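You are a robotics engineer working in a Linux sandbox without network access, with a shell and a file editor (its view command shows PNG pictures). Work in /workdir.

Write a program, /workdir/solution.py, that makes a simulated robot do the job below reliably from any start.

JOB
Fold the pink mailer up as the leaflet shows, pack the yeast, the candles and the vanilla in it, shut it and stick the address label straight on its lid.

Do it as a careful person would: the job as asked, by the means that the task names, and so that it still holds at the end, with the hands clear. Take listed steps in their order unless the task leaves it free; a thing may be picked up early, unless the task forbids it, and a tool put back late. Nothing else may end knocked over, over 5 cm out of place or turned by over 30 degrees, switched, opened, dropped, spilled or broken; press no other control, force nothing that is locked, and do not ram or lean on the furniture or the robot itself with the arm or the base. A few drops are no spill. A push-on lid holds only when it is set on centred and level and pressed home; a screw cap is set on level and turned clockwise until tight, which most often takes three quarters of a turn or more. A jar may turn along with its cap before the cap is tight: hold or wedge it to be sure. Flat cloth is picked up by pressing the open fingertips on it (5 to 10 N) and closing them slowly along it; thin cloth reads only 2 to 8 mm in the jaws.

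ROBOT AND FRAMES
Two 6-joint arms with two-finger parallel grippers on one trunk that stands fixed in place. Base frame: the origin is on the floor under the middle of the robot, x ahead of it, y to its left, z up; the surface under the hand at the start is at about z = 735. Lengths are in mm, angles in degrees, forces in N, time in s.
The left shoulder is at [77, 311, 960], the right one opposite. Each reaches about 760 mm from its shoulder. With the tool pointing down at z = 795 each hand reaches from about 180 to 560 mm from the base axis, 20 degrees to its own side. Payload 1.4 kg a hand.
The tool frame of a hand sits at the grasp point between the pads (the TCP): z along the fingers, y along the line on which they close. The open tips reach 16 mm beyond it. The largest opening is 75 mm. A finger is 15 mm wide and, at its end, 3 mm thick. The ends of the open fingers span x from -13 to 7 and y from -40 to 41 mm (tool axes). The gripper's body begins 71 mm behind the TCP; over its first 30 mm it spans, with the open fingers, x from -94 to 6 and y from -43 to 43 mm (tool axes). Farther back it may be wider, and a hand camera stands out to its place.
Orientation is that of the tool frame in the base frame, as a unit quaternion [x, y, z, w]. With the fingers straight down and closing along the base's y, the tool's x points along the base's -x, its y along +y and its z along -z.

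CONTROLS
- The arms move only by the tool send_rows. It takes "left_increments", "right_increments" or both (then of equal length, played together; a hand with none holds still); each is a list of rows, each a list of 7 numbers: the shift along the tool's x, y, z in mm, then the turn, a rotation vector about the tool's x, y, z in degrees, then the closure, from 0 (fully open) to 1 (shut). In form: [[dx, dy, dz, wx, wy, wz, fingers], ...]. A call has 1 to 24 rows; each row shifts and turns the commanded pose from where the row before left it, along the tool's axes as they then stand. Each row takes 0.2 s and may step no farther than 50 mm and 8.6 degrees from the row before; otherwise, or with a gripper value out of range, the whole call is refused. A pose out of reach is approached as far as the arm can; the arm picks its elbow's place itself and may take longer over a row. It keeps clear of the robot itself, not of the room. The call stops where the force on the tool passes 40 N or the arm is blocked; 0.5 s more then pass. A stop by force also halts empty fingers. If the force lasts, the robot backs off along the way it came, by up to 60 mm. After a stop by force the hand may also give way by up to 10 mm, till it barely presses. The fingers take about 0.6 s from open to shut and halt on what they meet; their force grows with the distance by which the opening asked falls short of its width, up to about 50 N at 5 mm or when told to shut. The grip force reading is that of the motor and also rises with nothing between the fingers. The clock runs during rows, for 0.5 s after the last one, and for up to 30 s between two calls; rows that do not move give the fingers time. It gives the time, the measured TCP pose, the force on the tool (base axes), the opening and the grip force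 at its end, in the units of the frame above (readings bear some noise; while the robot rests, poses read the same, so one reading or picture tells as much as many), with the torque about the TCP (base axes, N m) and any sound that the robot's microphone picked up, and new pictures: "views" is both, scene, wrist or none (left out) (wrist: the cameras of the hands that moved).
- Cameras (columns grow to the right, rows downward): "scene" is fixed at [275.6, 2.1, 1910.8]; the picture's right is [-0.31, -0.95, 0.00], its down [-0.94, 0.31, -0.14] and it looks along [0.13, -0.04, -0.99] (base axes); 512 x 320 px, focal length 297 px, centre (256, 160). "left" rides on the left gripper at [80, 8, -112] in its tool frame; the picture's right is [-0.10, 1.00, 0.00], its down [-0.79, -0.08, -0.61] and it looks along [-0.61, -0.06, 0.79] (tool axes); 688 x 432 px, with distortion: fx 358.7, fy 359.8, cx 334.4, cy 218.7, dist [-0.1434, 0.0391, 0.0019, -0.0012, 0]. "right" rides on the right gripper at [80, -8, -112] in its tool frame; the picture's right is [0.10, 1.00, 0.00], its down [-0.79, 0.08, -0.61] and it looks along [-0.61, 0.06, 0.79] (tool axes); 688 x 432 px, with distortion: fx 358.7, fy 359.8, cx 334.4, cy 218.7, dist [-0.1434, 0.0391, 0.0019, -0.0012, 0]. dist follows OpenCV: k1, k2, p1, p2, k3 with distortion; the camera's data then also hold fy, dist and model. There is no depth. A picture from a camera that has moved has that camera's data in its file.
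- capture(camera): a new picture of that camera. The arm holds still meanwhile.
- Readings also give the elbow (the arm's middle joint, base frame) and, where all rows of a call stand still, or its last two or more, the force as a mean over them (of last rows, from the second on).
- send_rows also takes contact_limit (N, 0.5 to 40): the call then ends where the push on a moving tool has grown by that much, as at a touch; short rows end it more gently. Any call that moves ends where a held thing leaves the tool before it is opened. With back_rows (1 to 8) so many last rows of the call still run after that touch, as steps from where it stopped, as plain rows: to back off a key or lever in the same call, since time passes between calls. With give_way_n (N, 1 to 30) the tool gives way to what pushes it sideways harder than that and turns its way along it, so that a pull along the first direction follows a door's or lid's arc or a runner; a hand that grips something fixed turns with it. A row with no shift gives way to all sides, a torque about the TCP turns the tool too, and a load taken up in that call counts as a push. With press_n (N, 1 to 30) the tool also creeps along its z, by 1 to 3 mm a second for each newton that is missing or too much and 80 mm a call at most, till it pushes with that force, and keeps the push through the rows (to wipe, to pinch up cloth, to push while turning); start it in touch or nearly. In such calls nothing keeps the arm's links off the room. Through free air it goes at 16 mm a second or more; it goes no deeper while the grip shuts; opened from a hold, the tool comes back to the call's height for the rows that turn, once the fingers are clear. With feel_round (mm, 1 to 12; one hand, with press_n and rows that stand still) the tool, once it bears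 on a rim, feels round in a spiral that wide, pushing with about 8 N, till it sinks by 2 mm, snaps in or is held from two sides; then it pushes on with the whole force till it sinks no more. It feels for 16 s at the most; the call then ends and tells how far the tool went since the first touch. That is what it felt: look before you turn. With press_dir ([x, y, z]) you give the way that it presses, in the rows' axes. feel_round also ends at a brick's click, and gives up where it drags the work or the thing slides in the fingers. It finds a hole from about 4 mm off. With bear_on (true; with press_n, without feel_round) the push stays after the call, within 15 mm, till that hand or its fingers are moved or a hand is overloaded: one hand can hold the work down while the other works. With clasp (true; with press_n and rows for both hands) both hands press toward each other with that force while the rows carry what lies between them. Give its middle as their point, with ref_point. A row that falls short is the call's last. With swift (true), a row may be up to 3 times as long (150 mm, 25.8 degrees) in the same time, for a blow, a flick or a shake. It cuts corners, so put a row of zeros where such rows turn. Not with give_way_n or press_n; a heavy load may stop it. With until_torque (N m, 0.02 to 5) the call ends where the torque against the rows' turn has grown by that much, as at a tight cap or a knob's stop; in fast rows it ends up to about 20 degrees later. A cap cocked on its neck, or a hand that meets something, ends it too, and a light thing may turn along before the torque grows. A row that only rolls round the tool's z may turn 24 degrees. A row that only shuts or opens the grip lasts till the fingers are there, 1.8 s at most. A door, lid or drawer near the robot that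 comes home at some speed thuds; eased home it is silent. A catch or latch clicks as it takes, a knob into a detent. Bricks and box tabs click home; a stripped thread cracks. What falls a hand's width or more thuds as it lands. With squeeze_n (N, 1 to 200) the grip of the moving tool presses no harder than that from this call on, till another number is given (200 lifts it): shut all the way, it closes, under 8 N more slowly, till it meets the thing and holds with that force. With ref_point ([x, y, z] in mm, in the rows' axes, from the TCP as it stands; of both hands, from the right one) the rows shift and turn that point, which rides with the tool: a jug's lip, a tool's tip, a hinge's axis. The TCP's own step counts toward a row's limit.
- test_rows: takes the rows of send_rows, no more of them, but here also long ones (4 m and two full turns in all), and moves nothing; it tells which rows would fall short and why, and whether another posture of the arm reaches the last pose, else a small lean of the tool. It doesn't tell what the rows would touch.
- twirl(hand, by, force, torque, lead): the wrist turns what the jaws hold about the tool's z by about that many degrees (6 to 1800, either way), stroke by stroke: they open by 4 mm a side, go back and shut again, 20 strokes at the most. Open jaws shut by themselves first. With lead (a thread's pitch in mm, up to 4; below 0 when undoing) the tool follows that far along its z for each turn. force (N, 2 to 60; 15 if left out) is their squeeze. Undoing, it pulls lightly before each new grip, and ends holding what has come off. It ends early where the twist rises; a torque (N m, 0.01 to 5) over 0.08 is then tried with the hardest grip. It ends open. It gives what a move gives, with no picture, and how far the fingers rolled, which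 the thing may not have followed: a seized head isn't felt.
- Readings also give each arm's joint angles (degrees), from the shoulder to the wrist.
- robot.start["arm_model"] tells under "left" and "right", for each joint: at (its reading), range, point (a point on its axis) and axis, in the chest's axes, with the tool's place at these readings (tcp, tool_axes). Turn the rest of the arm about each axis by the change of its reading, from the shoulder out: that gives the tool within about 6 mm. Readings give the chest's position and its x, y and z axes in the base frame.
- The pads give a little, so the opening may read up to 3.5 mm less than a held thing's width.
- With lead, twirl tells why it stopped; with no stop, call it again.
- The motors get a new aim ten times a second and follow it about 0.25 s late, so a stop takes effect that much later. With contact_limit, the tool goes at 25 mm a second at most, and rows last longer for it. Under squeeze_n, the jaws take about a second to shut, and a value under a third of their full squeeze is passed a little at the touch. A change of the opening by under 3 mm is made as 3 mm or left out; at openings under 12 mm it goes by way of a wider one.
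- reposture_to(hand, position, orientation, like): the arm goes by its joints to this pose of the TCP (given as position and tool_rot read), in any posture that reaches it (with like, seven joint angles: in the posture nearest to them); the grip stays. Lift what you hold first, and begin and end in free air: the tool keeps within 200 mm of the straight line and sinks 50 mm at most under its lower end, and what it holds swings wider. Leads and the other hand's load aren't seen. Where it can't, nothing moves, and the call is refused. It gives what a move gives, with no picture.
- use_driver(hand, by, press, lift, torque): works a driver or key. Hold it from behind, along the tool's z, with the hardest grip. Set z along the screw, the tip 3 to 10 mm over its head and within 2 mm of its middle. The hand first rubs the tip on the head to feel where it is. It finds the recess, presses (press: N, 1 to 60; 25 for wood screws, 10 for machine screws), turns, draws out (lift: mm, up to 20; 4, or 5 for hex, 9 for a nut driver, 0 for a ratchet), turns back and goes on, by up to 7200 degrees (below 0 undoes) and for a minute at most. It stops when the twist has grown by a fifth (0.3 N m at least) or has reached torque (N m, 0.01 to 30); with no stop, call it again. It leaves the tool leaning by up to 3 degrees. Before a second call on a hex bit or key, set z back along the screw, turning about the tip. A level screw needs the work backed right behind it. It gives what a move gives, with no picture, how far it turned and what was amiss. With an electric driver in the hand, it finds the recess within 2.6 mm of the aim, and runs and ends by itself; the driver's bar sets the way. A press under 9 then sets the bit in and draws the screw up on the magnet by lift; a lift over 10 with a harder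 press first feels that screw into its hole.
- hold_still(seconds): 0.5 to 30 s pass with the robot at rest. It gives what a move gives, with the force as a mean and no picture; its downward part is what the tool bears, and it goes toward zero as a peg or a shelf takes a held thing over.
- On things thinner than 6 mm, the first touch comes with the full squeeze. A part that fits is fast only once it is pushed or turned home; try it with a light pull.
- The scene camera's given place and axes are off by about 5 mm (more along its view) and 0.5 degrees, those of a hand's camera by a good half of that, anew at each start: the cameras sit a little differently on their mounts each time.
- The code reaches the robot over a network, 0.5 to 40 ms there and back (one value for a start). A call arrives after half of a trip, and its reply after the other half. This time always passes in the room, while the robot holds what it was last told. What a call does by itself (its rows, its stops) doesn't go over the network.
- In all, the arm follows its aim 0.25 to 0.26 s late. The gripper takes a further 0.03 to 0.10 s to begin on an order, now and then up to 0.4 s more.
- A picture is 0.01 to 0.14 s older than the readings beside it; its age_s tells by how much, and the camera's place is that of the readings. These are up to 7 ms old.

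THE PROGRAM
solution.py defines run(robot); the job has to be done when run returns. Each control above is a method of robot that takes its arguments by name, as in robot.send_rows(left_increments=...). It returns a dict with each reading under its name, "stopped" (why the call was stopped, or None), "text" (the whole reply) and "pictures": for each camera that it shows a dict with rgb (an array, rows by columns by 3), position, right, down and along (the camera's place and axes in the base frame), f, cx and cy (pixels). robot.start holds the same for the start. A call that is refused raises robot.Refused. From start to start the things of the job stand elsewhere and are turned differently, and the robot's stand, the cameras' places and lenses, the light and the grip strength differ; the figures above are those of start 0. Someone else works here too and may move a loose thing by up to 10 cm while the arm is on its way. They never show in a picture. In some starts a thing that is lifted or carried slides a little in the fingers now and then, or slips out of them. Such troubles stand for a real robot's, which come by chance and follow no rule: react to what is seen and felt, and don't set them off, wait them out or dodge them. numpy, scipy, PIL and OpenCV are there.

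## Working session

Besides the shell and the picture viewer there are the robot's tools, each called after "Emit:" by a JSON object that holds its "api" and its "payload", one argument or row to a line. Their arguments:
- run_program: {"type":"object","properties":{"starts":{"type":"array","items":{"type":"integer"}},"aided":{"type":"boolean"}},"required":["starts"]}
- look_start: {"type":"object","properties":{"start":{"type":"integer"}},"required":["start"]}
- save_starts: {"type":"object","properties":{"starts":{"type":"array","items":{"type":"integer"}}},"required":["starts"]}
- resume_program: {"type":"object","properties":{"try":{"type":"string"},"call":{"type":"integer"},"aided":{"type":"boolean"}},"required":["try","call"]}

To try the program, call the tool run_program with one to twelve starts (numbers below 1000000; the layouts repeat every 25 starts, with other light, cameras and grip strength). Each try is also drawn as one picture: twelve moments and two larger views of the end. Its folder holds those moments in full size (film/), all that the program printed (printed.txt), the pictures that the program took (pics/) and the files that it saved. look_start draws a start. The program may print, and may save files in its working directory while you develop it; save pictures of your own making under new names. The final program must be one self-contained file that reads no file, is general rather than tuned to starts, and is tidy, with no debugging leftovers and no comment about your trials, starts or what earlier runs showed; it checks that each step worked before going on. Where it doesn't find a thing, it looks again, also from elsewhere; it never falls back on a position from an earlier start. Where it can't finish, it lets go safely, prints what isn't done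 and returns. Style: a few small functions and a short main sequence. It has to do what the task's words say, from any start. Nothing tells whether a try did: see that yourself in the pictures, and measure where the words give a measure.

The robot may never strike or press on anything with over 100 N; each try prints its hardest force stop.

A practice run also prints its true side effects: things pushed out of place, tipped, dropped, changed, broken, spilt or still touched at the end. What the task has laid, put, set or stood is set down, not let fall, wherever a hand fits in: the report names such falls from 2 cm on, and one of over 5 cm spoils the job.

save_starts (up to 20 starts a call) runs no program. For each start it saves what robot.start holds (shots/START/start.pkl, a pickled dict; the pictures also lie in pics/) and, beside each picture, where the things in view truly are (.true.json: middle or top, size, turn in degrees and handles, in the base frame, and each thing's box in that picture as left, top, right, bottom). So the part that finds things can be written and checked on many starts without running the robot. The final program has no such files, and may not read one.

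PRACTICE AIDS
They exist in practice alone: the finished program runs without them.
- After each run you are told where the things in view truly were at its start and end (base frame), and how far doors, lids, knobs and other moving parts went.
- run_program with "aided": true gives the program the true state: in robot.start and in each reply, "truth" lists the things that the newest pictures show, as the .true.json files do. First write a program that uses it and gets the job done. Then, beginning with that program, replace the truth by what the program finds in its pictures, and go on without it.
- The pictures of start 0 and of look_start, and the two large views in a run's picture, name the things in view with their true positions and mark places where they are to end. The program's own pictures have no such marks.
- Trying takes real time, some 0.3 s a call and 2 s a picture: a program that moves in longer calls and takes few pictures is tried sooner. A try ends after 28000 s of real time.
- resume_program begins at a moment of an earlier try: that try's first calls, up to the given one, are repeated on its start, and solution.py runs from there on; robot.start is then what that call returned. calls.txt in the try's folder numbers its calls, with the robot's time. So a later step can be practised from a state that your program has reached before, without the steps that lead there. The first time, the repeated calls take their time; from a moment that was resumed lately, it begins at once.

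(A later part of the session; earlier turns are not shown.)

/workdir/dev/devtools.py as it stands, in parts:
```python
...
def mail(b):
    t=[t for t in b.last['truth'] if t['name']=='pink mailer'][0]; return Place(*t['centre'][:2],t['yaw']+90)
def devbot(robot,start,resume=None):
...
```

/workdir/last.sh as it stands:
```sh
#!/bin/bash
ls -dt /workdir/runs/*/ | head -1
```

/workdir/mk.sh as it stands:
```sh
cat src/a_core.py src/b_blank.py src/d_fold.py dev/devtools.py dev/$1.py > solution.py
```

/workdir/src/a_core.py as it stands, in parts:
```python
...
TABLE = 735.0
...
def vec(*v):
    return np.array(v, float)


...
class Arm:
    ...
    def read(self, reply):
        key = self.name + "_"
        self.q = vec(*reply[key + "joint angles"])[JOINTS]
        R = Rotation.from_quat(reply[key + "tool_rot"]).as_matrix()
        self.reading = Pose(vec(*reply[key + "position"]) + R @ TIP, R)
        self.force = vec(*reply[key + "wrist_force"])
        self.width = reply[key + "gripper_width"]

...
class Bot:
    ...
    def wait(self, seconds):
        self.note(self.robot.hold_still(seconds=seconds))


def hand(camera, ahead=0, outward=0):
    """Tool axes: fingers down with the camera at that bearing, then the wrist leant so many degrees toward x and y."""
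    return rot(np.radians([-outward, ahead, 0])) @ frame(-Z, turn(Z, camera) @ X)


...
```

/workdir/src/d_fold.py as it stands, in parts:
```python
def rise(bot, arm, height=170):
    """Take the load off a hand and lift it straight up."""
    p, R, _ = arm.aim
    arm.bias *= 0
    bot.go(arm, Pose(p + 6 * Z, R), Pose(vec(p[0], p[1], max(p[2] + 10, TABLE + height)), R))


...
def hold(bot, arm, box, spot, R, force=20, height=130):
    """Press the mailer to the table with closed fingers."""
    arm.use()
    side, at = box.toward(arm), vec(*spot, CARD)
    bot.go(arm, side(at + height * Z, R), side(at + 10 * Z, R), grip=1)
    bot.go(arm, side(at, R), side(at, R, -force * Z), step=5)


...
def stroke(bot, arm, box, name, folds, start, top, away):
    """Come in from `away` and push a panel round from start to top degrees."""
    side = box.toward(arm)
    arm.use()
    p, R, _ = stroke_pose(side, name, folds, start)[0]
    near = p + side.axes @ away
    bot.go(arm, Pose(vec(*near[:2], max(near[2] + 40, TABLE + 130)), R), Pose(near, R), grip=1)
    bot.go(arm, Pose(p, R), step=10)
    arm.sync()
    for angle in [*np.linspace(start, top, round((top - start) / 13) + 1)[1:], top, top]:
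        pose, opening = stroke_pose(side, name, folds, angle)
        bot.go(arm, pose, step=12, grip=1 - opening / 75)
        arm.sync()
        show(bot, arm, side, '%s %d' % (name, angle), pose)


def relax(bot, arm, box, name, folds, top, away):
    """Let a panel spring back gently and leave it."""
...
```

```bash
cd /workdir && ./last.sh; cat $(./last.sh)/log.txt
```

```text
/workdir/runs/027_start17/
resume 155.0 155.0
#66  r tip -96,-55,184 err -1,3,-0 F 2,1,-0 w 74.9 M416,-37,737 y2 t0 B=39 F=20 Li=21 Ri=21
#71 front 24 r tip -122,62,14 err 4,2,0 F -6,1,3 w 0.0 M419,-37,736 y2 t0 B=39 F=21
#72 front 37 r tip -121,62,18 err -3,2,-8 F -6,2,-0 w 0.0 M419,-37,736 y2 t0 B=39 F=25
#73 front 49 r tip -104,63,38 err 3,3,2 F -8,3,-1 w 0.0 M420,-37,736 y3 t0 B=39 F=46
#74 front 62 r tip -86,60,47 err 9,-0,4 F -7,5,4 w 0.0 M421,-37,736 y3 t0 B=39 F=65
#75 front 75 r tip -72,58,51 err 9,-2,4 F -4,3,-1 w 0.0 M421,-37,736 y3 t0 B=39 F=77
#76 front 87 r tip -66,57,51 err 3,-3,2 F -5,1,2 w 0.0 M421,-37,736 y3 t0 B=39 F=84
#77 front 100 r tip -57,57,51 err 1,-3,1 F -5,-1,0 w 0.0 M421,-37,736 y3 t0 B=39 F=94
#78 front 112 r tip -45,57,49 err 2,-3,1 F -5,-0,1 w 0.0 M421,-37,736 y3 t0 B=39 F=108
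#79 front 125 r tip -34,62,44 err 3,2,1 F -5,1,1 w 0.0 M421,-37,736 y3 t0 B=39 F=122
#80 front 138 r tip -27,61,38 err 2,1,1 F -5,1,5 w 0.0 M421,-37,736 y3 t0 B=39 F=135
#81 front 138 r tip -26,61,37 err 2,1,0 F -3,2,6 w 0.0 M421,-37,736 y3 t0 B=39 F=136 eLF=-2 eRF=-2
#82 front 138 r tip -26,61,37 err 2,1,0 F -3,-1,4 w 0.0 M421,-37,736 y3 t0 B=39 F=136 eLF=-2 eRF=-2
#85 front left r tip -106,60,65 err -2,0,0 F -1,1,-1 w 0.0 M421,-37,736 y3 t0 B=39 F=79
```

```bash
cd /workdir && python3 - <<'EOF'
s=open('src/d_fold.py').read()
s=s.replace("max(near[2] + 40, TABLE + 130)","max(near[2] + 10, TABLE + 130)")
open('src/d_fold.py','w').write(s)
EOF
cat > dev/e12.py <<'EOF'
def run(robot):
    b=devbot(robot,17,resume='027_start17'); L,R=b.arms
    M=mail(b)
    stroke(b,R,M,'back',{},35,136,vec(0,45,6)); b.wait(5); relax(b,R,M,'back',{},136,vec(0,60,20))
    rise(b,L,200); rise(b,R,200)
    hold(b,R,mail(b),(0,10),hand(90,0,30),height=170)
    F={'back':78,'front':78}; M=mail(b)
    stroke(b,L,M,'back ear',F,-15,145,vec(5,45,35)); b.wait(4); relax(b,L,M,'back ear',F,145,vec(0,30,40)); rise(b,L)
    M=mail(b)
    stroke(b,L,M,'front ear',F,-15,145,vec(-10,0,20)); b.wait(4); relax(b,L,M,'front ear',F,145,vec(0,10,40)); rise(b,L)
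EOF
sh mk.sh e12
```

```text
(no output)
```

Emit:
{"api": "resume_program", "payload": {
  "try": "027_start17",
  "call": 89,
  "aided": true
}}

```text
start 17: the program crashed; ended at 198 s after 0 calls; force stops 0; side effects: mo box left side is still touched; picture: runs/028_start17/film.png
truly, at the start (base frame, mm): pink mailer middle [386.0, -38.0, 736.0], turned -91.0 degrees; yeast middle [507.0, 184.0, 745.0], turned 140.0 degrees; pink mailer inside top [390.0, -38.0, 738.0], turned -91.0 degrees; candles middle [479.0, 285.0, 744.0], turned 82.0 degrees; vanilla middle [474.0, 392.0, 744.0], turned 102.0 degrees; address label middle [432.0, -404.0, 810.0], turned -98.0 degrees; pink mailer left inner wall middle [389.0, 170.0, 736.0], turned to 0.0 degrees (shut 90.0, open 0.0); pink mailer left wall top middle [388.0, 133.0, 736.0], turned to 0.0 degrees (shut 90.0, open 0.0); pink mailer left outer wall middle [388.0, 95.0, 736.0], turned to 0.0 degrees (shut 90.0, open 0.0); pink mailer left front ear middle [293.0, 86.0, 736.0], turned to -0.0 degrees (shut 90.0, open 0.0); pink mailer left back ear middle [482.0, 83.0, 736.0], turned to 0.0 degrees (shut 90.0, open 0.0); label feeder middle [472.0, -409.0, 772.0], turned -98.0 degrees; pink mailer left lid wing middle [578.0, 72.0, 736.0], turned to 0.0 degrees (shut 90.0, open 0.0); pink mailer front wall middle [290.0, -37.0, 736.0], turned to 0.0 degrees (shut 90.0, open 0.0); pink mailer back wall middle [482.0, -40.0, 736.0], turned to -0.0 degrees (shut 90.0, open 0.0); pink mailer right inner wall middle [383.0, -246.0, 736.0], turned to 0.0 degrees (shut 90.0, open 0.0)
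truly, at the end (base frame, mm): pink mailer middle [421.0, -37.0, 736.0], turned -87.0 degrees; yeast middle [511.0, 185.0, 745.0], turned 140.0 degrees; pink mailer inside top [425.0, -37.0, 738.0], turned -87.0 degrees; candles middle [479.0, 285.0, 744.0], turned 82.0 degrees; vanilla middle [474.0, 392.0, 744.0], turned 102.0 degrees; address label middle [432.0, -404.0, 810.0], turned -98.0 degrees; pink mailer left wall top middle [411.0, 134.0, 736.0], turned to 0.4 degrees (shut 90.0, open 0.0); pink mailer left outer wall middle [413.0, 96.0, 736.0], turned to -0.0 degrees (shut 90.0, open 0.0); pink mailer left inner wall middle [409.0, 169.0, 749.0], turned to 20.6 degrees (shut 90.0, open 0.0); pink mailer left front ear middle [346.0, 82.0, 769.0], turned to -1.2 degrees (shut 90.0, open 0.0); pink mailer left back ear middle [501.0, 91.0, 757.0], turned to -0.0 degrees (shut 90.0, open 0.0); pink mailer front wall middle [353.0, -41.0, 770.0], turned to 79.2 degrees (shut 90.0, open 0.0); pink mailer right front ear middle [360.0, -163.0, 769.0], turned to -1.2 degrees (shut 90.0, open 0.0); pink mailer back wall middle [509.0, -32.0, 758.0], turned to 38.9 degrees (shut 90.0, open 0.0); pink mailer left lid wing middle [577.0, 85.0, 817.0], turned to -0.0 degrees (shut 90.0, open 0.0); pink mailer right outer wall middle [429.0, -170.0, 736.0], turned to -0.0 degrees (shut 90.0, open 0.0)
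truly, parts that move: pink mailer left inner wall turns from 90 (shut) to 0 (open) degrees: 0 at the start, 0 to 20.6 on the way, 20.6 at the end; pink mailer left wall top turns from 90 (shut) to 0 (open) degrees: 0 at the start, 0 to 0.4 on the way, 0.4 at the end; pink mailer left outer wall turns from 90 (shut) to 0 (open) degrees: 0 at the start, 0 to 0 on the way, -0 at the end; pink mailer left front ear turns from 90 (shut) to 0 (open) degrees: -0 at the start, -2.4 to 0.3 on the way, -1.2 at the end; pink mailer left back ear turns from 90 (shut) to 0 (open) degrees: 0 at the start, 0 to 0 on the way, -0 at the end; pink mailer left lid wing turns from 90 (shut) to 0 (open) degrees: 0 at the start, 0 to 0 on the way, -0 at the end; pink mailer front wall turns from 90 (shut) to 0 (open) degrees: 0 at the start, 0 to 135.6 on the way, 79.2 at the end; pink mailer back wall turns from 90 (shut) to 0 (open) degrees: -0 at the start, -0 to 38.9 on the way, 38.9 at the end
Traceback (most recent call last):
  File "solution.py", line 468, in run
    stroke(b,R,M,'back',{},35,136,vec(0,45,6)); b.wait(5); relax(b,R,M,'back',{},136,vec(0,60,20))
    ~~~~~~^^^^^^^^^^^^^^^^^^^^^^^^^^^^^^^^^^^^
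  File "solution.py", line 403, in stroke
    bot.go(arm, Pose(vec(*near[:2], max(near[2] + 10, TABLE + 130)), R), Pose(near, R), grip=1)
    ~~~~~~^^^^^^^^^^^^^^^^^^^^^^^^^^^^^^^^^^^^^^^^^^^^^^^^^^^^^^^^^^^^^^^^^^^^^^^^^^^^^^^^^^^^^
  File "solution.py", line 219, in go
    return self.play({arm: self.path(arm, poses, step)}, **options)
           ~~~~~~~~~^^^^^^^^^^^^^^^^^^^^^^^^^^^^^^^^^^^^^^^^^^^^^^^
  File "solution.py", line 194, in play
    rows = {arm: arm.rows(poses) for arm, poses in paths.items()}
                 ~~~~~~~~^^^^^^^
  File "solution.py", line 165, in rows
    raise Failed(f"the {self.name} hand does not reach {pose.p.round()}")
<run_path>.Failed: the right hand does not reach [ 674. -129.  865.]
```

```bash
cd /workdir && ./last.sh; cat $(./last.sh)/log.txt
```

```text
/workdir/runs/028_start17/
resume 198.5 198.5
```

```bash
cd /workdir && ls && ls dev src runs | head -100
```

```text
dev
last.sh
mk.sh
pics
runs
shots
solution.py
src
start0
tmp
dev:
ba.py
ba2.py
calfit.py
calmodel.py
devtools.py
dv.py
e1.py
e10.py
e11.py
e12.py
e13.py
e2.py
e3.py
e4.py
e5.py
e6.py
e7.py
e8.py
e9.py
geo.py
kin.py
lib0.py

runs:
002_start1
004_start17
005_start1
005_start17
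006_start17
007_start17
007_start3
008_start17
009_start17
010_start17
011_start17
012_start17
013_start17
014_start17
015_start17
016_start17
017_start17
018_start17
019_start17
020_start17
021_start17
022_start17
023_start17
024_start17
025_start17
026_start17
027_start17
028_start17

src:
a_core.py
b_blank.py
d_fold.py
```

```bash
cd /workdir && cat src/a_core.py
```

```text
import math
from collections import namedtuple

import cv2
import numpy as np
from scipy.ndimage import map_coordinates
from scipy.spatial.transform import Rotation

TABLE = 735.0
CARD = 3.0
X, Y, Z = np.eye(3)
JOINTS = [0, 1, 3, 4, 5, 6]
TIP = np.array([2.0, 0.0, 16.0])  # between the fingertips, from the TCP

# Where the fingertips are, the tool's axes, and the force that the tips exert.
Pose = namedtuple("Pose", "p R f", defaults=[np.zeros(3)])


class Failed(Exception):
    """A step that could not be done."""


def vec(*v):
    return np.array(v, float)


def norm(v):
    return float(np.linalg.norm(v))


def unit(v):
    return np.asarray(v, float) / norm(v)


def rot(v):
    return cv2.Rodrigues(np.asarray(v, float))[0]


def rotvec(R):
    return Rotation.from_matrix(R).as_rotvec()


def turn(axis, degrees):
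    return rot(unit(axis) * math.radians(degrees))


def frame(z, x):
    """Tool axes with the fingers along z and the camera's side toward x."""
    z = unit(z)
    x = unit(np.asarray(x, float) - z * np.dot(z, x))
    return np.stack([x, np.cross(z, x), z], 1)


DOWN = frame(-Z, -X)


def between(a, b, step, swing):
    """Poses from a (left out) to b, at most step mm and swing degrees apart."""
    w = rotvec(b.R @ a.R.T)
    n = math.ceil(max(0.1, norm(b.p - a.p) / step, math.degrees(norm(w)) / swing, norm(b.f - a.f) / 2.5))
    return [Pose(a.p + (b.p - a.p) * s, rot(w * s) @ a.R, a.f + (b.f - a.f) * s) for s in np.arange(1, n + 1) / n]


class Arm:
    """One arm: its kinematics, its calibration and what it was last told."""

    SAG = vec(0, 0.08, 0.0, 0.7, 0.7, 1.5)  # unread give, degrees per N m of weight
    GIVE = np.degrees(1e-3 / vec(80, 80, 80, 10, 10, 10))  # the motors' give, degrees per N mm
    BAND = vec(0.26, 0.82, 0.55, 0.58, 0.52, 0.42)  # by how much friction holds each joint back

    def __init__(self, name, start):
        model, chest = start["arm_model"][name], vec(*start["chest position"])
        self.name, self.side = name, 1 if name == "left" else -1
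        self.q0 = vec(*model["at"])[JOINTS]
        self.limits = np.array(model["range"])[JOINTS]
        self.points = np.array(model["point"])[JOINTS] + chest
        self.axes = [unit(model["axis"][j]) for j in JOINTS]
        self.tool = Rotation.from_matrix(np.array(model["tool_axes"]).T).as_matrix()
        self.tip = vec(*model["tcp"]) + chest + self.tool @ TIP
        self.cal = np.zeros(15)  # joint offsets, base shift, camera shift, camera turn
        self.grip = 0.0
        self.point = np.zeros(3)  # the point of the hand that poses refer to, from TIP
        self.read(start)
        self.rebase()
        picture = start["pictures"][name]
        p, R, _ = self.reading
        axes = np.stack([picture[k] for k in ("right", "down", "along")], 1)
        self.mount = R.T @ (picture["position"] - p), R.T @ axes

    def read(self, reply):
        key = self.name + "_"
        self.q = vec(*reply[key + "joint angles"])[JOINTS]
        R = Rotation.from_quat(reply[key + "tool_rot"]).as_matrix()
        self.reading = Pose(vec(*reply[key + "position"]) + R @ TIP, R)
        self.force = vec(*reply[key + "wrist_force"])
        self.width = reply[key + "gripper_width"]

    def use(self, across=0.0):
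        """Let poses refer to a point this far from the middle of the jaws."""
        self.point = vec(0, across, 0)

    def rebase(self):
        """After a stop the command restarts from where the hand is."""
        self.q_sent, self.q_aim, self.push = self.q, self.q, np.zeros(3)
        self.bias, self.lag = np.zeros(6), np.zeros(6)

    def sync(self):
        """Take the present place as the aim; right only where the hand bears just its planned push."""
        self.bias += self.q_aim - self.q
        self.q_aim = self.q

    def chain(self, q):
        R, t, points, axes = np.eye(3), np.zeros(3), [], []
        for axis, point, angle in zip(self.axes, self.points, np.radians(q - self.q0)):
            points.append(R @ point + t)
            axes.append(R @ axis)
            R = R @ rot(axis * angle)
            t = points[-1] - R @ point
        return R @ self.tip + t, R @ self.tool, np.array(points), np.array(axes)

    def sag(self, q, push=np.zeros(3)):
        """How far the links give, unread, under their weight and the tips' push."""
        p, R, points, axes = self.chain(q)
        centres = np.vstack([(points[1:4] + points[2:5]) / 2, points[5], p + R @ vec(-37, 0, -111)])
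        moments = np.cumsum((centres * vec(1.2, 0.9, 0.4, 0.35, 0.7)[:, None])[::-1], 0)[::-1]
        levers = moments - points[1:] * vec(3.55, 2.35, 1.45, 1.05, 0.7)[:, None]
        weight = 9.81 * vec(0, *(axes[1:, 1] * levers[:, 0] - axes[1:, 0] * levers[:, 1]))
        return self.SAG * 1e-3 * (weight - np.cross(axes, p + R @ self.point - points) @ push)

    def true_pose(self, q, cal=None, sag=None):
        cal = self.cal if cal is None else cal
        p, R = self.chain(q + cal[:6] + (self.sag(q, self.push) if sag is None else sag))[:2]
        return Pose(p + cal[6:9], R)

    @property
    def pose(self):
        p, R, _ = self.true_pose(self.q)
        return Pose(p + R @ self.point + self.reading.p - self.chain(self.q)[0], R)

    @property
    def aim(self):
        p, R, _ = self.true_pose(self.q_aim)
        return Pose(p + R @ self.point, R, self.push)

    def solve(self, pose, q):
        """Joint readings that truly put the tool at pose, and by how much they miss it."""
        for i in range(40):
            if i < 3 or i % 4 == 0:
                offset = self.cal[:6] + self.sag(q, pose.f)
            p, R, points, axes = self.chain(q + offset)
            miss = np.r_[pose.p - pose.R @ self.point - self.cal[6:9] - p, 200 * rotvec(pose.R @ R.T)]
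            if norm(miss) < 0.1:
                break
            J = np.hstack([np.cross(axes, p - points), 200 * axes]).T
            step = np.degrees(np.linalg.solve(J.T @ J + 10 * np.eye(6), J.T @ miss))
            q = np.clip(q + step * min(1, 25 / abs(step).max()), self.limits[:, 0] + 3, self.limits[:, 1] - 3)
        return q, norm(miss)

    def rows(self, poses):
        """Rows for send_rows that pass through poses, with friction and the pushes made up for."""
        rows = []
        for pose in poses:
            q, miss = self.solve(pose, self.q_aim)
            if miss > 3:
                raise Failed(f"the {self.name} hand does not reach {pose.p.round()}")
            self.lag = np.clip(self.lag + (q - self.q_aim) / 0.08, -1, 1)
            self.q_aim, self.push = q, pose.f
            p, R, points, axes = self.chain(q)
            give = self.GIVE * (np.cross(axes, p + R @ self.point - points) @ pose.f)
            q = q + self.bias + self.BAND * self.lag + give
            q = np.clip(q, self.limits[:, 0] + 0.5, self.limits[:, 1] - 0.5)
            a, b = (Pose(p - R @ TIP, R) for p, R, *_ in (self.chain(self.q_sent), self.chain(q)))
            for c in between(a, b, 49, 8.5):
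                rows.append([*map(float, a.R.T @ (c.p - a.p)), *map(float, np.degrees(rotvec(a.R.T @ c.R))), self.grip])
                a = c
            self.q_sent = q
        return rows


class Bot:
    """Both arms, moved in true base coordinates."""

    def __init__(self, robot):
        self.robot, self.last, self.stops = robot, robot.start, 0
        self.left, self.right = self.arms = Arm("left", robot.start), Arm("right", robot.start)

    def note(self, reply):
        self.last = reply
        for arm in self.arms:
            arm.read(reply)

    def play(self, paths, **options):
        """Play one list of poses for each arm together; True if it ran to its end."""
        rows = {arm: arm.rows(poses) for arm, poses in paths.items()}
        n = max(map(len, rows.values()))
        for i in range(0, n, 24):
            part = {arm.name + "_increments": (r + [[0.0] * 6 + [arm.grip]] * n)[i:min(n, i + 24)] for arm, r in rows.items()}
            self.note(self.robot.send_rows(**part, **options))
            if self.last["stopped"] or "out of reach" in self.last["text"]:
                print("STOP", self.last["stopped"], [l for l in self.last["text"].split("\n") if "reach" in l])
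                for arm in paths:
                    arm.rebase()
                self.stops += 1
                if self.stops > 2:
                    raise Failed("stopped")
                return False
        return True

    def path(self, arm, poses, step):
        out, at = [], arm.aim
        for pose in poses:
            out += between(at, pose, step, min(6.0, step))
            at = pose
        return out

    def go(self, arm, *poses, step=35, grip=None, **options):
        if grip is not None:
            arm.grip = grip
        return self.play({arm: self.path(arm, poses, step)}, **options)

    def land(self, arm, pose, back=12 * Z):
        """Bring a free hand exactly to pose, coming from pose + back."""
        for _ in range(3):
            self.go(arm, Pose(pose.p + back, pose.R), pose)
            miss = norm(arm.pose.p - pose.p)
            arm.sync()
            if miss < 1.5:
                break

    def follow(self, arm, *poses, step=8):
        """Go through poses one by one, making up for the load met on the way."""
        for pose in poses:
            self.go(arm, pose, step=step)
            arm.sync()

    def jaws(self, arm, opening, rows=3, **options):
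        arm.grip = 1 - opening / 75
        self.play({arm: [arm.aim] * rows}, **options)

    def wait(self, seconds):
        self.note(self.robot.hold_still(seconds=seconds))


def hand(camera, ahead=0, outward=0):
    """Tool axes: fingers down with the camera at that bearing, then the wrist leant so many degrees toward x and y."""
    return rot(np.radians([-outward, ahead, 0])) @ frame(-Z, turn(Z, camera) @ X)


class Place:
    """A frame on the table; with side -1 its y is mirrored, so that one recipe serves both sides."""

    def __init__(self, x, y, heading, side=1):
        self.origin, self.heading, self.side = vec(x, y, TABLE), heading, side
        self.axes = turn(Z, heading) * vec(1, side, 1)

    def toward(self, arm):
        return Place(*self.origin[:2], self.heading, arm.side)

    def world(self, p):
        return self.origin + np.asarray(p, float) @ self.axes.T

    def local(self, p):
        return (p - self.origin) @ self.axes

    def __call__(self, p, R, f=(0, 0, 0)):
        return Pose(self.world(p), self.axes @ R * vec(1, self.side, 1), self.axes @ f)
```

```bash
cd /workdir && cat src/b_blank.py src/d_fold.py dev/devtools.py dev/e12.py
```

```text
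def mirrored(points):
    return points + [(x, -y) for x, y in points[::-1]]


def panel_table():
    """For each panel of the flat blank: its parent, a point of its crease, the way out from there and its outline."""
    panels = {
        "base": (None, (0, 0), (1, 0), mirrored([(-61.5, 98), (61.5, 98)])),
        "front": ("base", (-61.5, 0), (-1, 0), mirrored([(-130.5, 95), (-61.5, 95)])),
        "back": ("base", (61.5, 0), (1, 0), mirrored([(61.5, 95), (130.5, 95)])),
        "lid": ("back", (130.5, 0), (1, 0), mirrored([(130.5, 87.5), (248, 87.5)])),
        "flap": ("lid", (248, 0), (1, 0), mirrored([(248, 82.3), (290, 82.3), (304, 76.5), (310.5, 62)])),
    }
    ear = [(65, 95), (65, 152.5), (112, 152.5), (126, 127), (128, 95)]
    wing = [(130.5, 87.5), (138, 108.5), (147, 120), (156, 129), (183, 146.5), (221, 146.5), (241.5, 87.5)]
    for side in (1, -1):
        for name, parent, outline in (
            ("front ear", "front", [(-x, y) for x, y in ear[::-1]]),
            ("back ear", "back", ear),
            ("wing", "lid", wing),
            ("outer", "base", [(-63, 98), (-63, 167), (63, 167), (63, 98)]),
            ("top", ("outer", side), [(-58.5, 167), (-58.5, 174), (58.5, 174), (58.5, 167)]),
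            ("inner", ("top", side), [(-58.5, 174), (-55.5, 241), (55.5, 241), (58.5, 174)]),
        ):
            panels[name, side] = parent, (0, side * outline[0][1]), (0, side), [(x, side * y) for x, y in outline][::side]
    return panels


PANELS = panel_table()


def lift(folds, name):
    """The turn and shift that take a panel from where it lay flat to where these fold angles put it."""
    parent, hinge, out, _ = PANELS[name]
    if parent is None:
        return np.eye(3), np.zeros(3)
    R, t = lift(folds, parent)
    hinge, fold = vec(*hinge, CARD / 2), turn((out[1], -out[0], 0), folds.get(name, 0))
    return R @ fold, R @ (hinge - fold @ hinge) + t


def rise(bot, arm, height=170):
    """Take the load off a hand and lift it straight up."""
    p, R, _ = arm.aim
    arm.bias *= 0
    bot.go(arm, Pose(p + 6 * Z, R), Pose(vec(p[0], p[1], max(p[2] + 10, TABLE + height)), R))


def park(bot, arm):
    rise(bot, arm)
    arm.use()
    bot.go(arm, Pose(vec(330, arm.side * 340, TABLE + 200), DOWN))


def hold(bot, arm, box, spot, R, force=20, height=130):
    """Press the mailer to the table with closed fingers."""
    arm.use()
    side, at = box.toward(arm), vec(*spot, CARD)
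    bot.go(arm, side(at + height * Z, R), side(at + 10 * Z, R), grip=1)
    bot.go(arm, side(at, R), side(at, R, -force * Z), step=5)


def crease(bot, arm, box, hinge, out, length, R, angle, squeeze):
    """Break a flat panel's crease: one finger presses by the hinge, the other grips the free edge, and the hand rolls."""
    side, out = box.toward(arm), vec(*out, 0)
    axis, press = np.cross(out, Z), -23 * Z
    inner = -arm.side * np.sign(R[:, 1] @ out)
    opening = min(75, length + 6)
    pivot, level = vec(*hinge, CARD) + out * (length - opening), turn(axis, -2.5) @ R
    arm.use(inner * (opening / 2 + 3))
    bot.go(arm, side(pivot + 100 * Z, level), grip=1 - opening / 75)
    bot.land(arm, side(pivot + 8 * Z, level))
    bot.go(arm, side(pivot, level), side(pivot, level, press), step=4)
    bot.jaws(arm, length - 9, rows=5, squeeze_n=10)
    show(bot, arm, side, 'pinched')
    arm.use(inner * (arm.width / 2 + 4.5))
    pivot[:2] = side.local(arm.aim.p)[:2]
    bot.go(arm, side(pivot, turn(axis, 2) @ R, press), step=3)
    rolled = turn(axis, angle) @ R
    bot.go(arm, side(pivot, rolled, press), step=4, squeeze_n=squeeze)
    bot.wait(2)
    show(bot, arm, side, 'rolled')
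    held = arm.width > length - 8
    rolled = turn(axis, 0.7 * (angle - 14)) @ R
    bot.go(arm, side(pivot, rolled, press), side(pivot + 3 * Z, rolled), step=5)
    bot.go(arm, side(pivot + 3 * Z - 25 * rolled[:, 2], rolled), step=8, grip=1 - min(75, length + 5) / 75, squeeze_n=200)
    bot.go(arm, side(pivot + 110 * Z, R))
    arm.use()
    return held


# How a fingertip pushes each panel round. A row gives, for one angle of the fold: the tip's place on the flat
# blank and its distance behind the panel, the hand's bearing and leans, the push, and the jaws' opening.
STROKES = {
    "back": [(10, 284, 60, 28, 180, -33, 45, 0.3, 0), (45, 274, 60, 28, 180, -28, 46, 1.2, 0),
             (70, 272, 60, 16, 180, -20, 48, 1.3, 0), (90, 270, 60, 7, 180, -12, 50, 1.3, 0), (140, 270, 60, 4, 180, 0, 50, 1.4, 0)],
    "front": [(12, -128, 60, 12, 90, -20, 25, 0, 0), (22, -126, 60, 15, 90, -20, 25, 0.5, 0), (45, -119, 60, 12, 90, -20, 25, 3.5, 0),
              (70, -111, 60, 7, 90, -21, 25, 4, 0), (90, -110, 60, 3.5, 90, -22, 25, 4.5, 0), (140, -110, 60, 3, 90, -12, 25, 6, 0)],
    "back ear": [(-15, 90, 140, 5, 195, 5, 50, 0, 0), (20, 90, 139, 4, 200, -2, 48, 2, 0),
                 (90, 90, 137, 4, 220, -25, 42, 2, 0), (150, 90, 137, 2, 240, -38, 28, 2, 0)],
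    "front ear": [(-15, -85, 137, 11, 110, -25, 25, 0, 0), (25, -85, 137, 14, 110, -21, 28, 2, 0),
                  (90, -85, 137, 10, 110, -10, 34, 2, 0), (150, -85, 137, 3, 110, 0, 40, 2, 0)],
    "side": [(14, 0, 237, 12, 180, -20, 25, 0, 0), (22, 0, 234, 16, 180, -20, 25, 0.3, 0), (52, 0, 226, 10, 180, -21, 22, 1.2, 0),
             (82, 0, 224, 4, 180, -22, 15, 1.3, 0), (97, 0, 224, 4, 180, -25, 10, 1.3, 70), (112, 0, 224, 4, 180, -25, 10, 1.5, 70),
             (150, 0, 224, 3, 180, -25, 10, 3, 70), (180, 0, 224, 1, 180, -25, 15, 3, 62), (210, 0, 224, 0, 180, -25, 15, 3, 56),
             (240, 0, 224, 0, 180, -25, 8, 2, 39), (270, 0, 224, 0, 180, -25, 0, 0, 12)],
}


def stroke_pose(side, name, folds, angle):
    """The hand's pose and opening at one angle of a stroke."""
    keys = np.array(STROKES[name])
    u, v, behind, bearing, ahead, outward, push, opening = (np.interp(angle, keys[:, 0], k) for k in keys.T[1:])
    if name == "back":
        R, t = lift({"back": angle, "lid": min(8, angle / 6)}, "flap")
    elif name == "side":
        outer = np.clip(angle - 22, 0, 90)
        top = max(0, angle - outer - 22) * 90 / 158
        R, t = lift({("outer", 1): outer, ("top", 1): top, ("inner", 1): angle - outer - top}, ("inner", 1))
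    else:
        panel = name if name in PANELS else (name, 1)
        R, t = lift({**folds, panel: angle}, panel)
    tool = hand(bearing, ahead, outward)
    tip = R @ vec(u, v, -behind) + t + tool[:, 1] * np.sign(tool[1, 1]) * opening / 2
    tip[2] = max(tip[2], 4)
    return side(tip, tool, push * R[:, 2]), opening


def stroke(bot, arm, box, name, folds, start, top, away):
    """Come in from `away` and push a panel round from start to top degrees."""
    side = box.toward(arm)
    arm.use()
    p, R, _ = stroke_pose(side, name, folds, start)[0]
    near = p + side.axes @ away
    bot.go(arm, Pose(vec(*near[:2], max(near[2] + 10, TABLE + 130)), R), Pose(near, R), grip=1)
    bot.go(arm, Pose(p, R), step=10)
    arm.sync()
    for angle in [*np.linspace(start, top, round((top - start) / 13) + 1)[1:], top, top]:
        pose, opening = stroke_pose(side, name, folds, angle)
        bot.go(arm, pose, step=12, grip=1 - opening / 75)
        arm.sync()
        show(bot, arm, side, '%s %d' % (name, angle), pose)


def relax(bot, arm, box, name, folds, top, away):
    """Let a panel spring back gently and leave it."""
    side = box.toward(arm)
    angles = np.linspace(top, 0.7 * (top - 20) - 15, 7)[1:]
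    poses = [stroke_pose(side, name, folds, angle)[0] for angle in angles]
    arm.bias *= 0
    bot.go(arm, *[Pose(p, R, f * share) for (p, R, f), share in zip(poses, (0.8, 0.6, 0.4, 0.2, 0, 0))], step=12)
    bot.go(arm, Pose(poses[-1].p + side.axes @ away, poses[-1].R))
    show(bot, arm, side, name + ' left')


np.set_printoptions(precision=1, suppress=True, linewidth=200)
import pickle
CAL={17:([0.64, -1.38, 0.35, 2.76, 1.33, 1.82, 13.4, 0.74, -2.9, -1.93, -1.04, 6.13, -0.33, 0.16, -0.17],[0.01, -0.99, 0.49, -0.9, 1.29, 0.34, -1.77, 3.43, 1.72, -2.59, -0.48, 4.91, 0.05, 0.04, -0.02])}
SHORT={'pink mailer '+k:v for k,v in {'left inner wall':'Li','left wall top':'Lt','left outer wall':'Lo','right inner wall':'Ri','right wall top':'Rt','right outer wall':'Ro','front wall':'F','back wall':'B','left front ear':'eLF','right front ear':'eRF','left back ear':'eLB','right back ear':'eRB','lid':'lid','left lid wing':'wL','right lid wing':'wR','lid flap':'flap'}.items()}
def tr(reply):
    o=[]
    for t in reply.get('truth') or []:
        if 'now' in t and abs(t['now'])>1.9: o.append('%s=%.0f'%(SHORT.get(t['name'],t['name']),t['now']))
        elif t['name']=='pink mailer': o.insert(0,'M%d,%d,%d y%.0f t%s'%(*t['centre'],t['yaw']+90,t['tilt']))
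    return ' '.join(o[:1]+sorted(o[1:]))
_print=print
def print(*a):
    with open('log.txt','a') as f: _print(*a,file=f)
def show(b,arm,F,tag='',aim=None):
    snd=[l for l in b.last['text'].split('\n') if 'sound' in l or 'click' in l]
    i=lambda v:','.join('%.0f'%x for x in v)
    print('#%d'%b.calls,tag,arm.name[0],'tip',i(F.local(arm.pose.p)),'err',i(F.local(arm.pose.p)-F.local((aim or arm.aim).p)),'F',i(F.axes.T@arm.force),'w',arm.width,tr(b.last),*snd)
KEEP=('q_sent','q_aim','push','bias','lag','grip','point','cal')
def mail(b):
    t=[t for t in b.last['truth'] if t['name']=='pink mailer'][0]; return Place(*t['centre'][:2],t['yaw']+90)
def devbot(robot,start,resume=None):
    class Shim: pass
    s=Shim(); s.start=pickle.load(open('/workdir/shots/%d/start.pkl'%start,'rb'))
    b=Bot(s); b.left.cal,b.right.cal=map(np.array,CAL[start]); b.note(robot.start)
    states={}; b.calls=0
    if resume:
        states=pickle.load(open('/workdir/runs/%s/state.pkl'%resume,'rb')); t=robot.start['time_s']
        k=min(states,key=lambda k:abs(k-t)); print('resume',t,k); b.calls=states[k][2]
        for a,d in zip(b.arms,states[k]): a.__dict__.update(d)
        states={j:v for j,v in states.items() if j<=k}
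    class Count:
        def __getattr__(s,n):
            b.calls+=1; return getattr(robot,n)
    b.robot=Count(); note=b.note
    def rec(r):
        note(r); states[r['time_s']]=[{k:getattr(a,k) for k in KEEP} for a in b.arms]+[b.calls]; pickle.dump(states,open('state.pkl','wb'))
    b.note=rec
    return b
def ang(b,n):
    v=[t['now'] for t in b.last['truth'] if SHORT.get(t['name'])==n]
    return v[0] if v else None
def run(robot):
    b=devbot(robot,17,resume='027_start17'); L,R=b.arms
    M=mail(b)
    stroke(b,R,M,'back',{},35,136,vec(0,45,6)); b.wait(5); relax(b,R,M,'back',{},136,vec(0,60,20))
    rise(b,L,200); rise(b,R,200)
    hold(b,R,mail(b),(0,10),hand(90,0,30),height=170)
    F={'back':78,'front':78}; M=mail(b)
    stroke(b,L,M,'back ear',F,-15,145,vec(5,45,35)); b.wait(4); relax(b,L,M,'back ear',F,145,vec(0,30,40)); rise(b,L)
    M=mail(b)
    stroke(b,L,M,'front ear',F,-15,145,vec(-10,0,20)); b.wait(4); relax(b,L,M,'front ear',F,145,vec(0,10,40)); rise(b,L)
```

```bash
cd /workdir && cat dev/geo.py
```

```text
import sys,pickle
exec(open('/workdir/src/a_core.py').read()+open('/workdir/src/b_blank.py').read())
np.set_printoptions(precision=1,suppress=True,linewidth=200)
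ST=pickle.load(open('/workdir/shots/17/start.pkl','rb'))
ARMS={1:Arm('left',ST),-1:Arm('right',ST)}
def cloud(w,side=1):
    P=[]
    for z in np.r_[0,2,5,np.arange(9,73,5)]:
        xs=np.interp(z,(0,21,44,57,63),(-6,-25,-50,-70,-96)); t=np.interp(z,(0,20,40,60),(3,8,17,26))
        for x in np.linspace(6,xs,int((6-xs)/9)+2):
            for s in(1,-1): P+=[(x,s*w/2,-z),(x,s*(w/2+t),-z)]
    n=len(P)
    for x in np.linspace(-90,6,9):
        for y in np.linspace(-45,45,8): P+=[(x,y,-74),(x,y,-95)]
    for z in range(100,230,12):
        for a in np.arange(12)*np.pi/6: P.append((-44+30*np.cos(a),30*np.sin(a),-z))
    for x in range(-10,70,8): P+=[(x,8*side+d,-135+e) for d,e in((7,0),(-7,0),(0,7),(0,-7))]
    for d in np.random.RandomState(0).randn(40,3): P.append(vec(82,8*side,-130)+16*unit(d))
    return np.array(P)-[2,0,0]
_C={}
def handpts(pose,w,side=1):
    if (w,side) not in _C: _C[w,side]=cloud(w,side)
    return pose.p+_C[w,side]@pose.R.T
SPH=np.array([unit(d) for d in np.random.RandomState(1).randn(24,3)])
def armpts(arm,q):
    p,R,pts,ax=arm.chain(q); w=p+R@vec(-46,0,-245)
    C=[(w,38),((w+pts[3])/2,38)]+[(pts[3]+(pts[2]-pts[3])*s,40) for s in np.linspace(0,1,7)]
    return np.vstack([c+r*SPH for c,r in C])
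def pdist(P,folds,name):
    R,t=lift(folds,name); L=(P-t)@R; O=np.array(PANELS[name][3]); A=O; B=np.roll(O,-1,0); E=B-A
    D=L[:,None,:2]-A[None]; s=np.clip((D*E).sum(2)/(E*E).sum(1),0,1); d=np.linalg.norm(D-s[...,None]*E,axis=2).min(1)
    cr=E[:,0]*D[...,1]-E[:,1]*D[...,0]; inside=(cr<=0).all(1)|(cr>=0).all(1)
    return np.hypot(np.where(inside,0,d),np.maximum(abs(L[:,2]-1.5)-1.5,0))
def ik(side,pose):
    arm=ARMS[side]; best=None
    for seed in(vec(side*20,20,85,70,90,0),vec(side*20,20,85,20,90,90),vec(side*20,20,85,20,90,-90)):
        q,m=arm.solve(pose,seed)
        if best is None or m<best[1]: best=q,m
        if m<1: break
    q,m=best; marg=np.minimum(q-arm.limits[:,0],arm.limits[:,1]-q)
    return q,m,marg
def report(tag,side,p,R,w,folds,base=(420,-30),skip=(),other=None,show=True,tipfree=10):
    """p,R in the mirrored frame of the arm `side`; folds are given for side=+1 as the working side"""
    pose=Pose(vec(*p),R); P=handpts(pose,w); pl=Place(*base,0,side); q,m,marg=ik(side,pl(p,R))
    P=np.vstack([P,pl.local(armpts(ARMS[side],q))]); far=np.linalg.norm((P-pose.p)[:,None]-np.outer([w/2,-w/2],R[:,1]),axis=2).min(1)>tipfree
    d={n:pdist(P[far],folds,n).min() for n in PANELS if n not in skip}; d['table']=P[far,2].min()
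    if other is not None:
        from scipy.spatial import cKDTree
        d['other']=cKDTree(other).query(P)[0].min()
    near=sorted(d.items(),key=lambda kv:kv[1])[:3]; wr=pl(p,R).p+pl(p,R).R@vec(-46,0,-245)
    if show: print(tag,'miss %.0f'%m,'q',q.round().astype(int),'marg %d@%d'%(marg.min(),marg.argmin()),'wrist',wr.round().astype(int),' '.join('%s:%.0f'%(k if isinstance(k,str) else k[0]+'+-'[k[1]<0],v) for k,v in near))
    return m,marg,d,P
def grip(folds,name,spot,az,cam,tilt=0):
    """tip at flat spot, fingers pointing along flat azimuth az, camera 90*cam further"""
    z=turn(Z,az)@X; R0=frame(z,turn(Z,90*cam)@z); R,t=lift(folds,name); return R@vec(*spot,1.5)+t,R@R0@turn(X,tilt)
def az(a): return (math.cos(math.radians(a)),math.sin(math.radians(a)))
def clear(p,R,w,folds,names,tipfree=12,tip=0):
    P=handpts(Pose(vec(*p),R),w); P=P[np.linalg.norm(P-p-tip*R[:,1],axis=1)>tipfree]
    return [pdist(P,folds,n).min() for n in names]+[P[:,2].min()]
def contact(folds,name,spot,off=5):
    R,t=lift(folds,name); return R@vec(*spot,1.5-off)+t, R@Z
def feasible(p,R,bases):
    worst=99
    for side,b in bases:
        q,m,marg=ik(side,Place(*b,0,side)(p,R)); worst=min(worst,marg.min() if m<1 else -m)
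    return worst
def touch(folds,name,spot,R,w=0,tip=0):
    """tip position at which the hand just touches the panel's outer face; also the flat contact point"""
    Rp,t=lift(folds,name); p=Rp@vec(*spot,0)+t; L=(handpts(Pose(p-tip*R[:,1],R),w)-t)@Rp
    O=np.array(PANELS[name][3]); E=np.roll(O,-1,0)-O; D=L[:,None,:2]-O[None]; cr=E[:,0]*D[...,1]-E[:,1]*D[...,0]
    ins=(cr<=0).all(1)|(cr>=0).all(1); k=np.nonzero(ins)[0][L[ins,2].argmax()]
    return p-Rp[:,2]*L[k,2],L[k],Rp[:,2]
def along(name,folds,keys,angles,side_bases,w=0,other=None,extra=None):
    K=np.array(keys,float)
    for e in angles:
        u,v,a,lx,ly=[np.interp(e,K[:,0],K[:,i]) for i in range(1,6)]
        f={**folds,(extra or name):e}; R=hand(a,lx,ly); p,c,n=touch(f,name,(u,v),R,w); Rp,t=lift(f,name); off=-((p-t)@Rp)[2]
        s,b=side_bases[0]
        report('%3d off %.0f p%s c%s ik%d'%(e,off,p.round().astype(int),c.round().astype(int),feasible(p,R,side_bases)),s,p,R,w,f,b,skip=[name],other=other)
BOTH=[(1,(430,-30)),(-1,(430,-30))]
```

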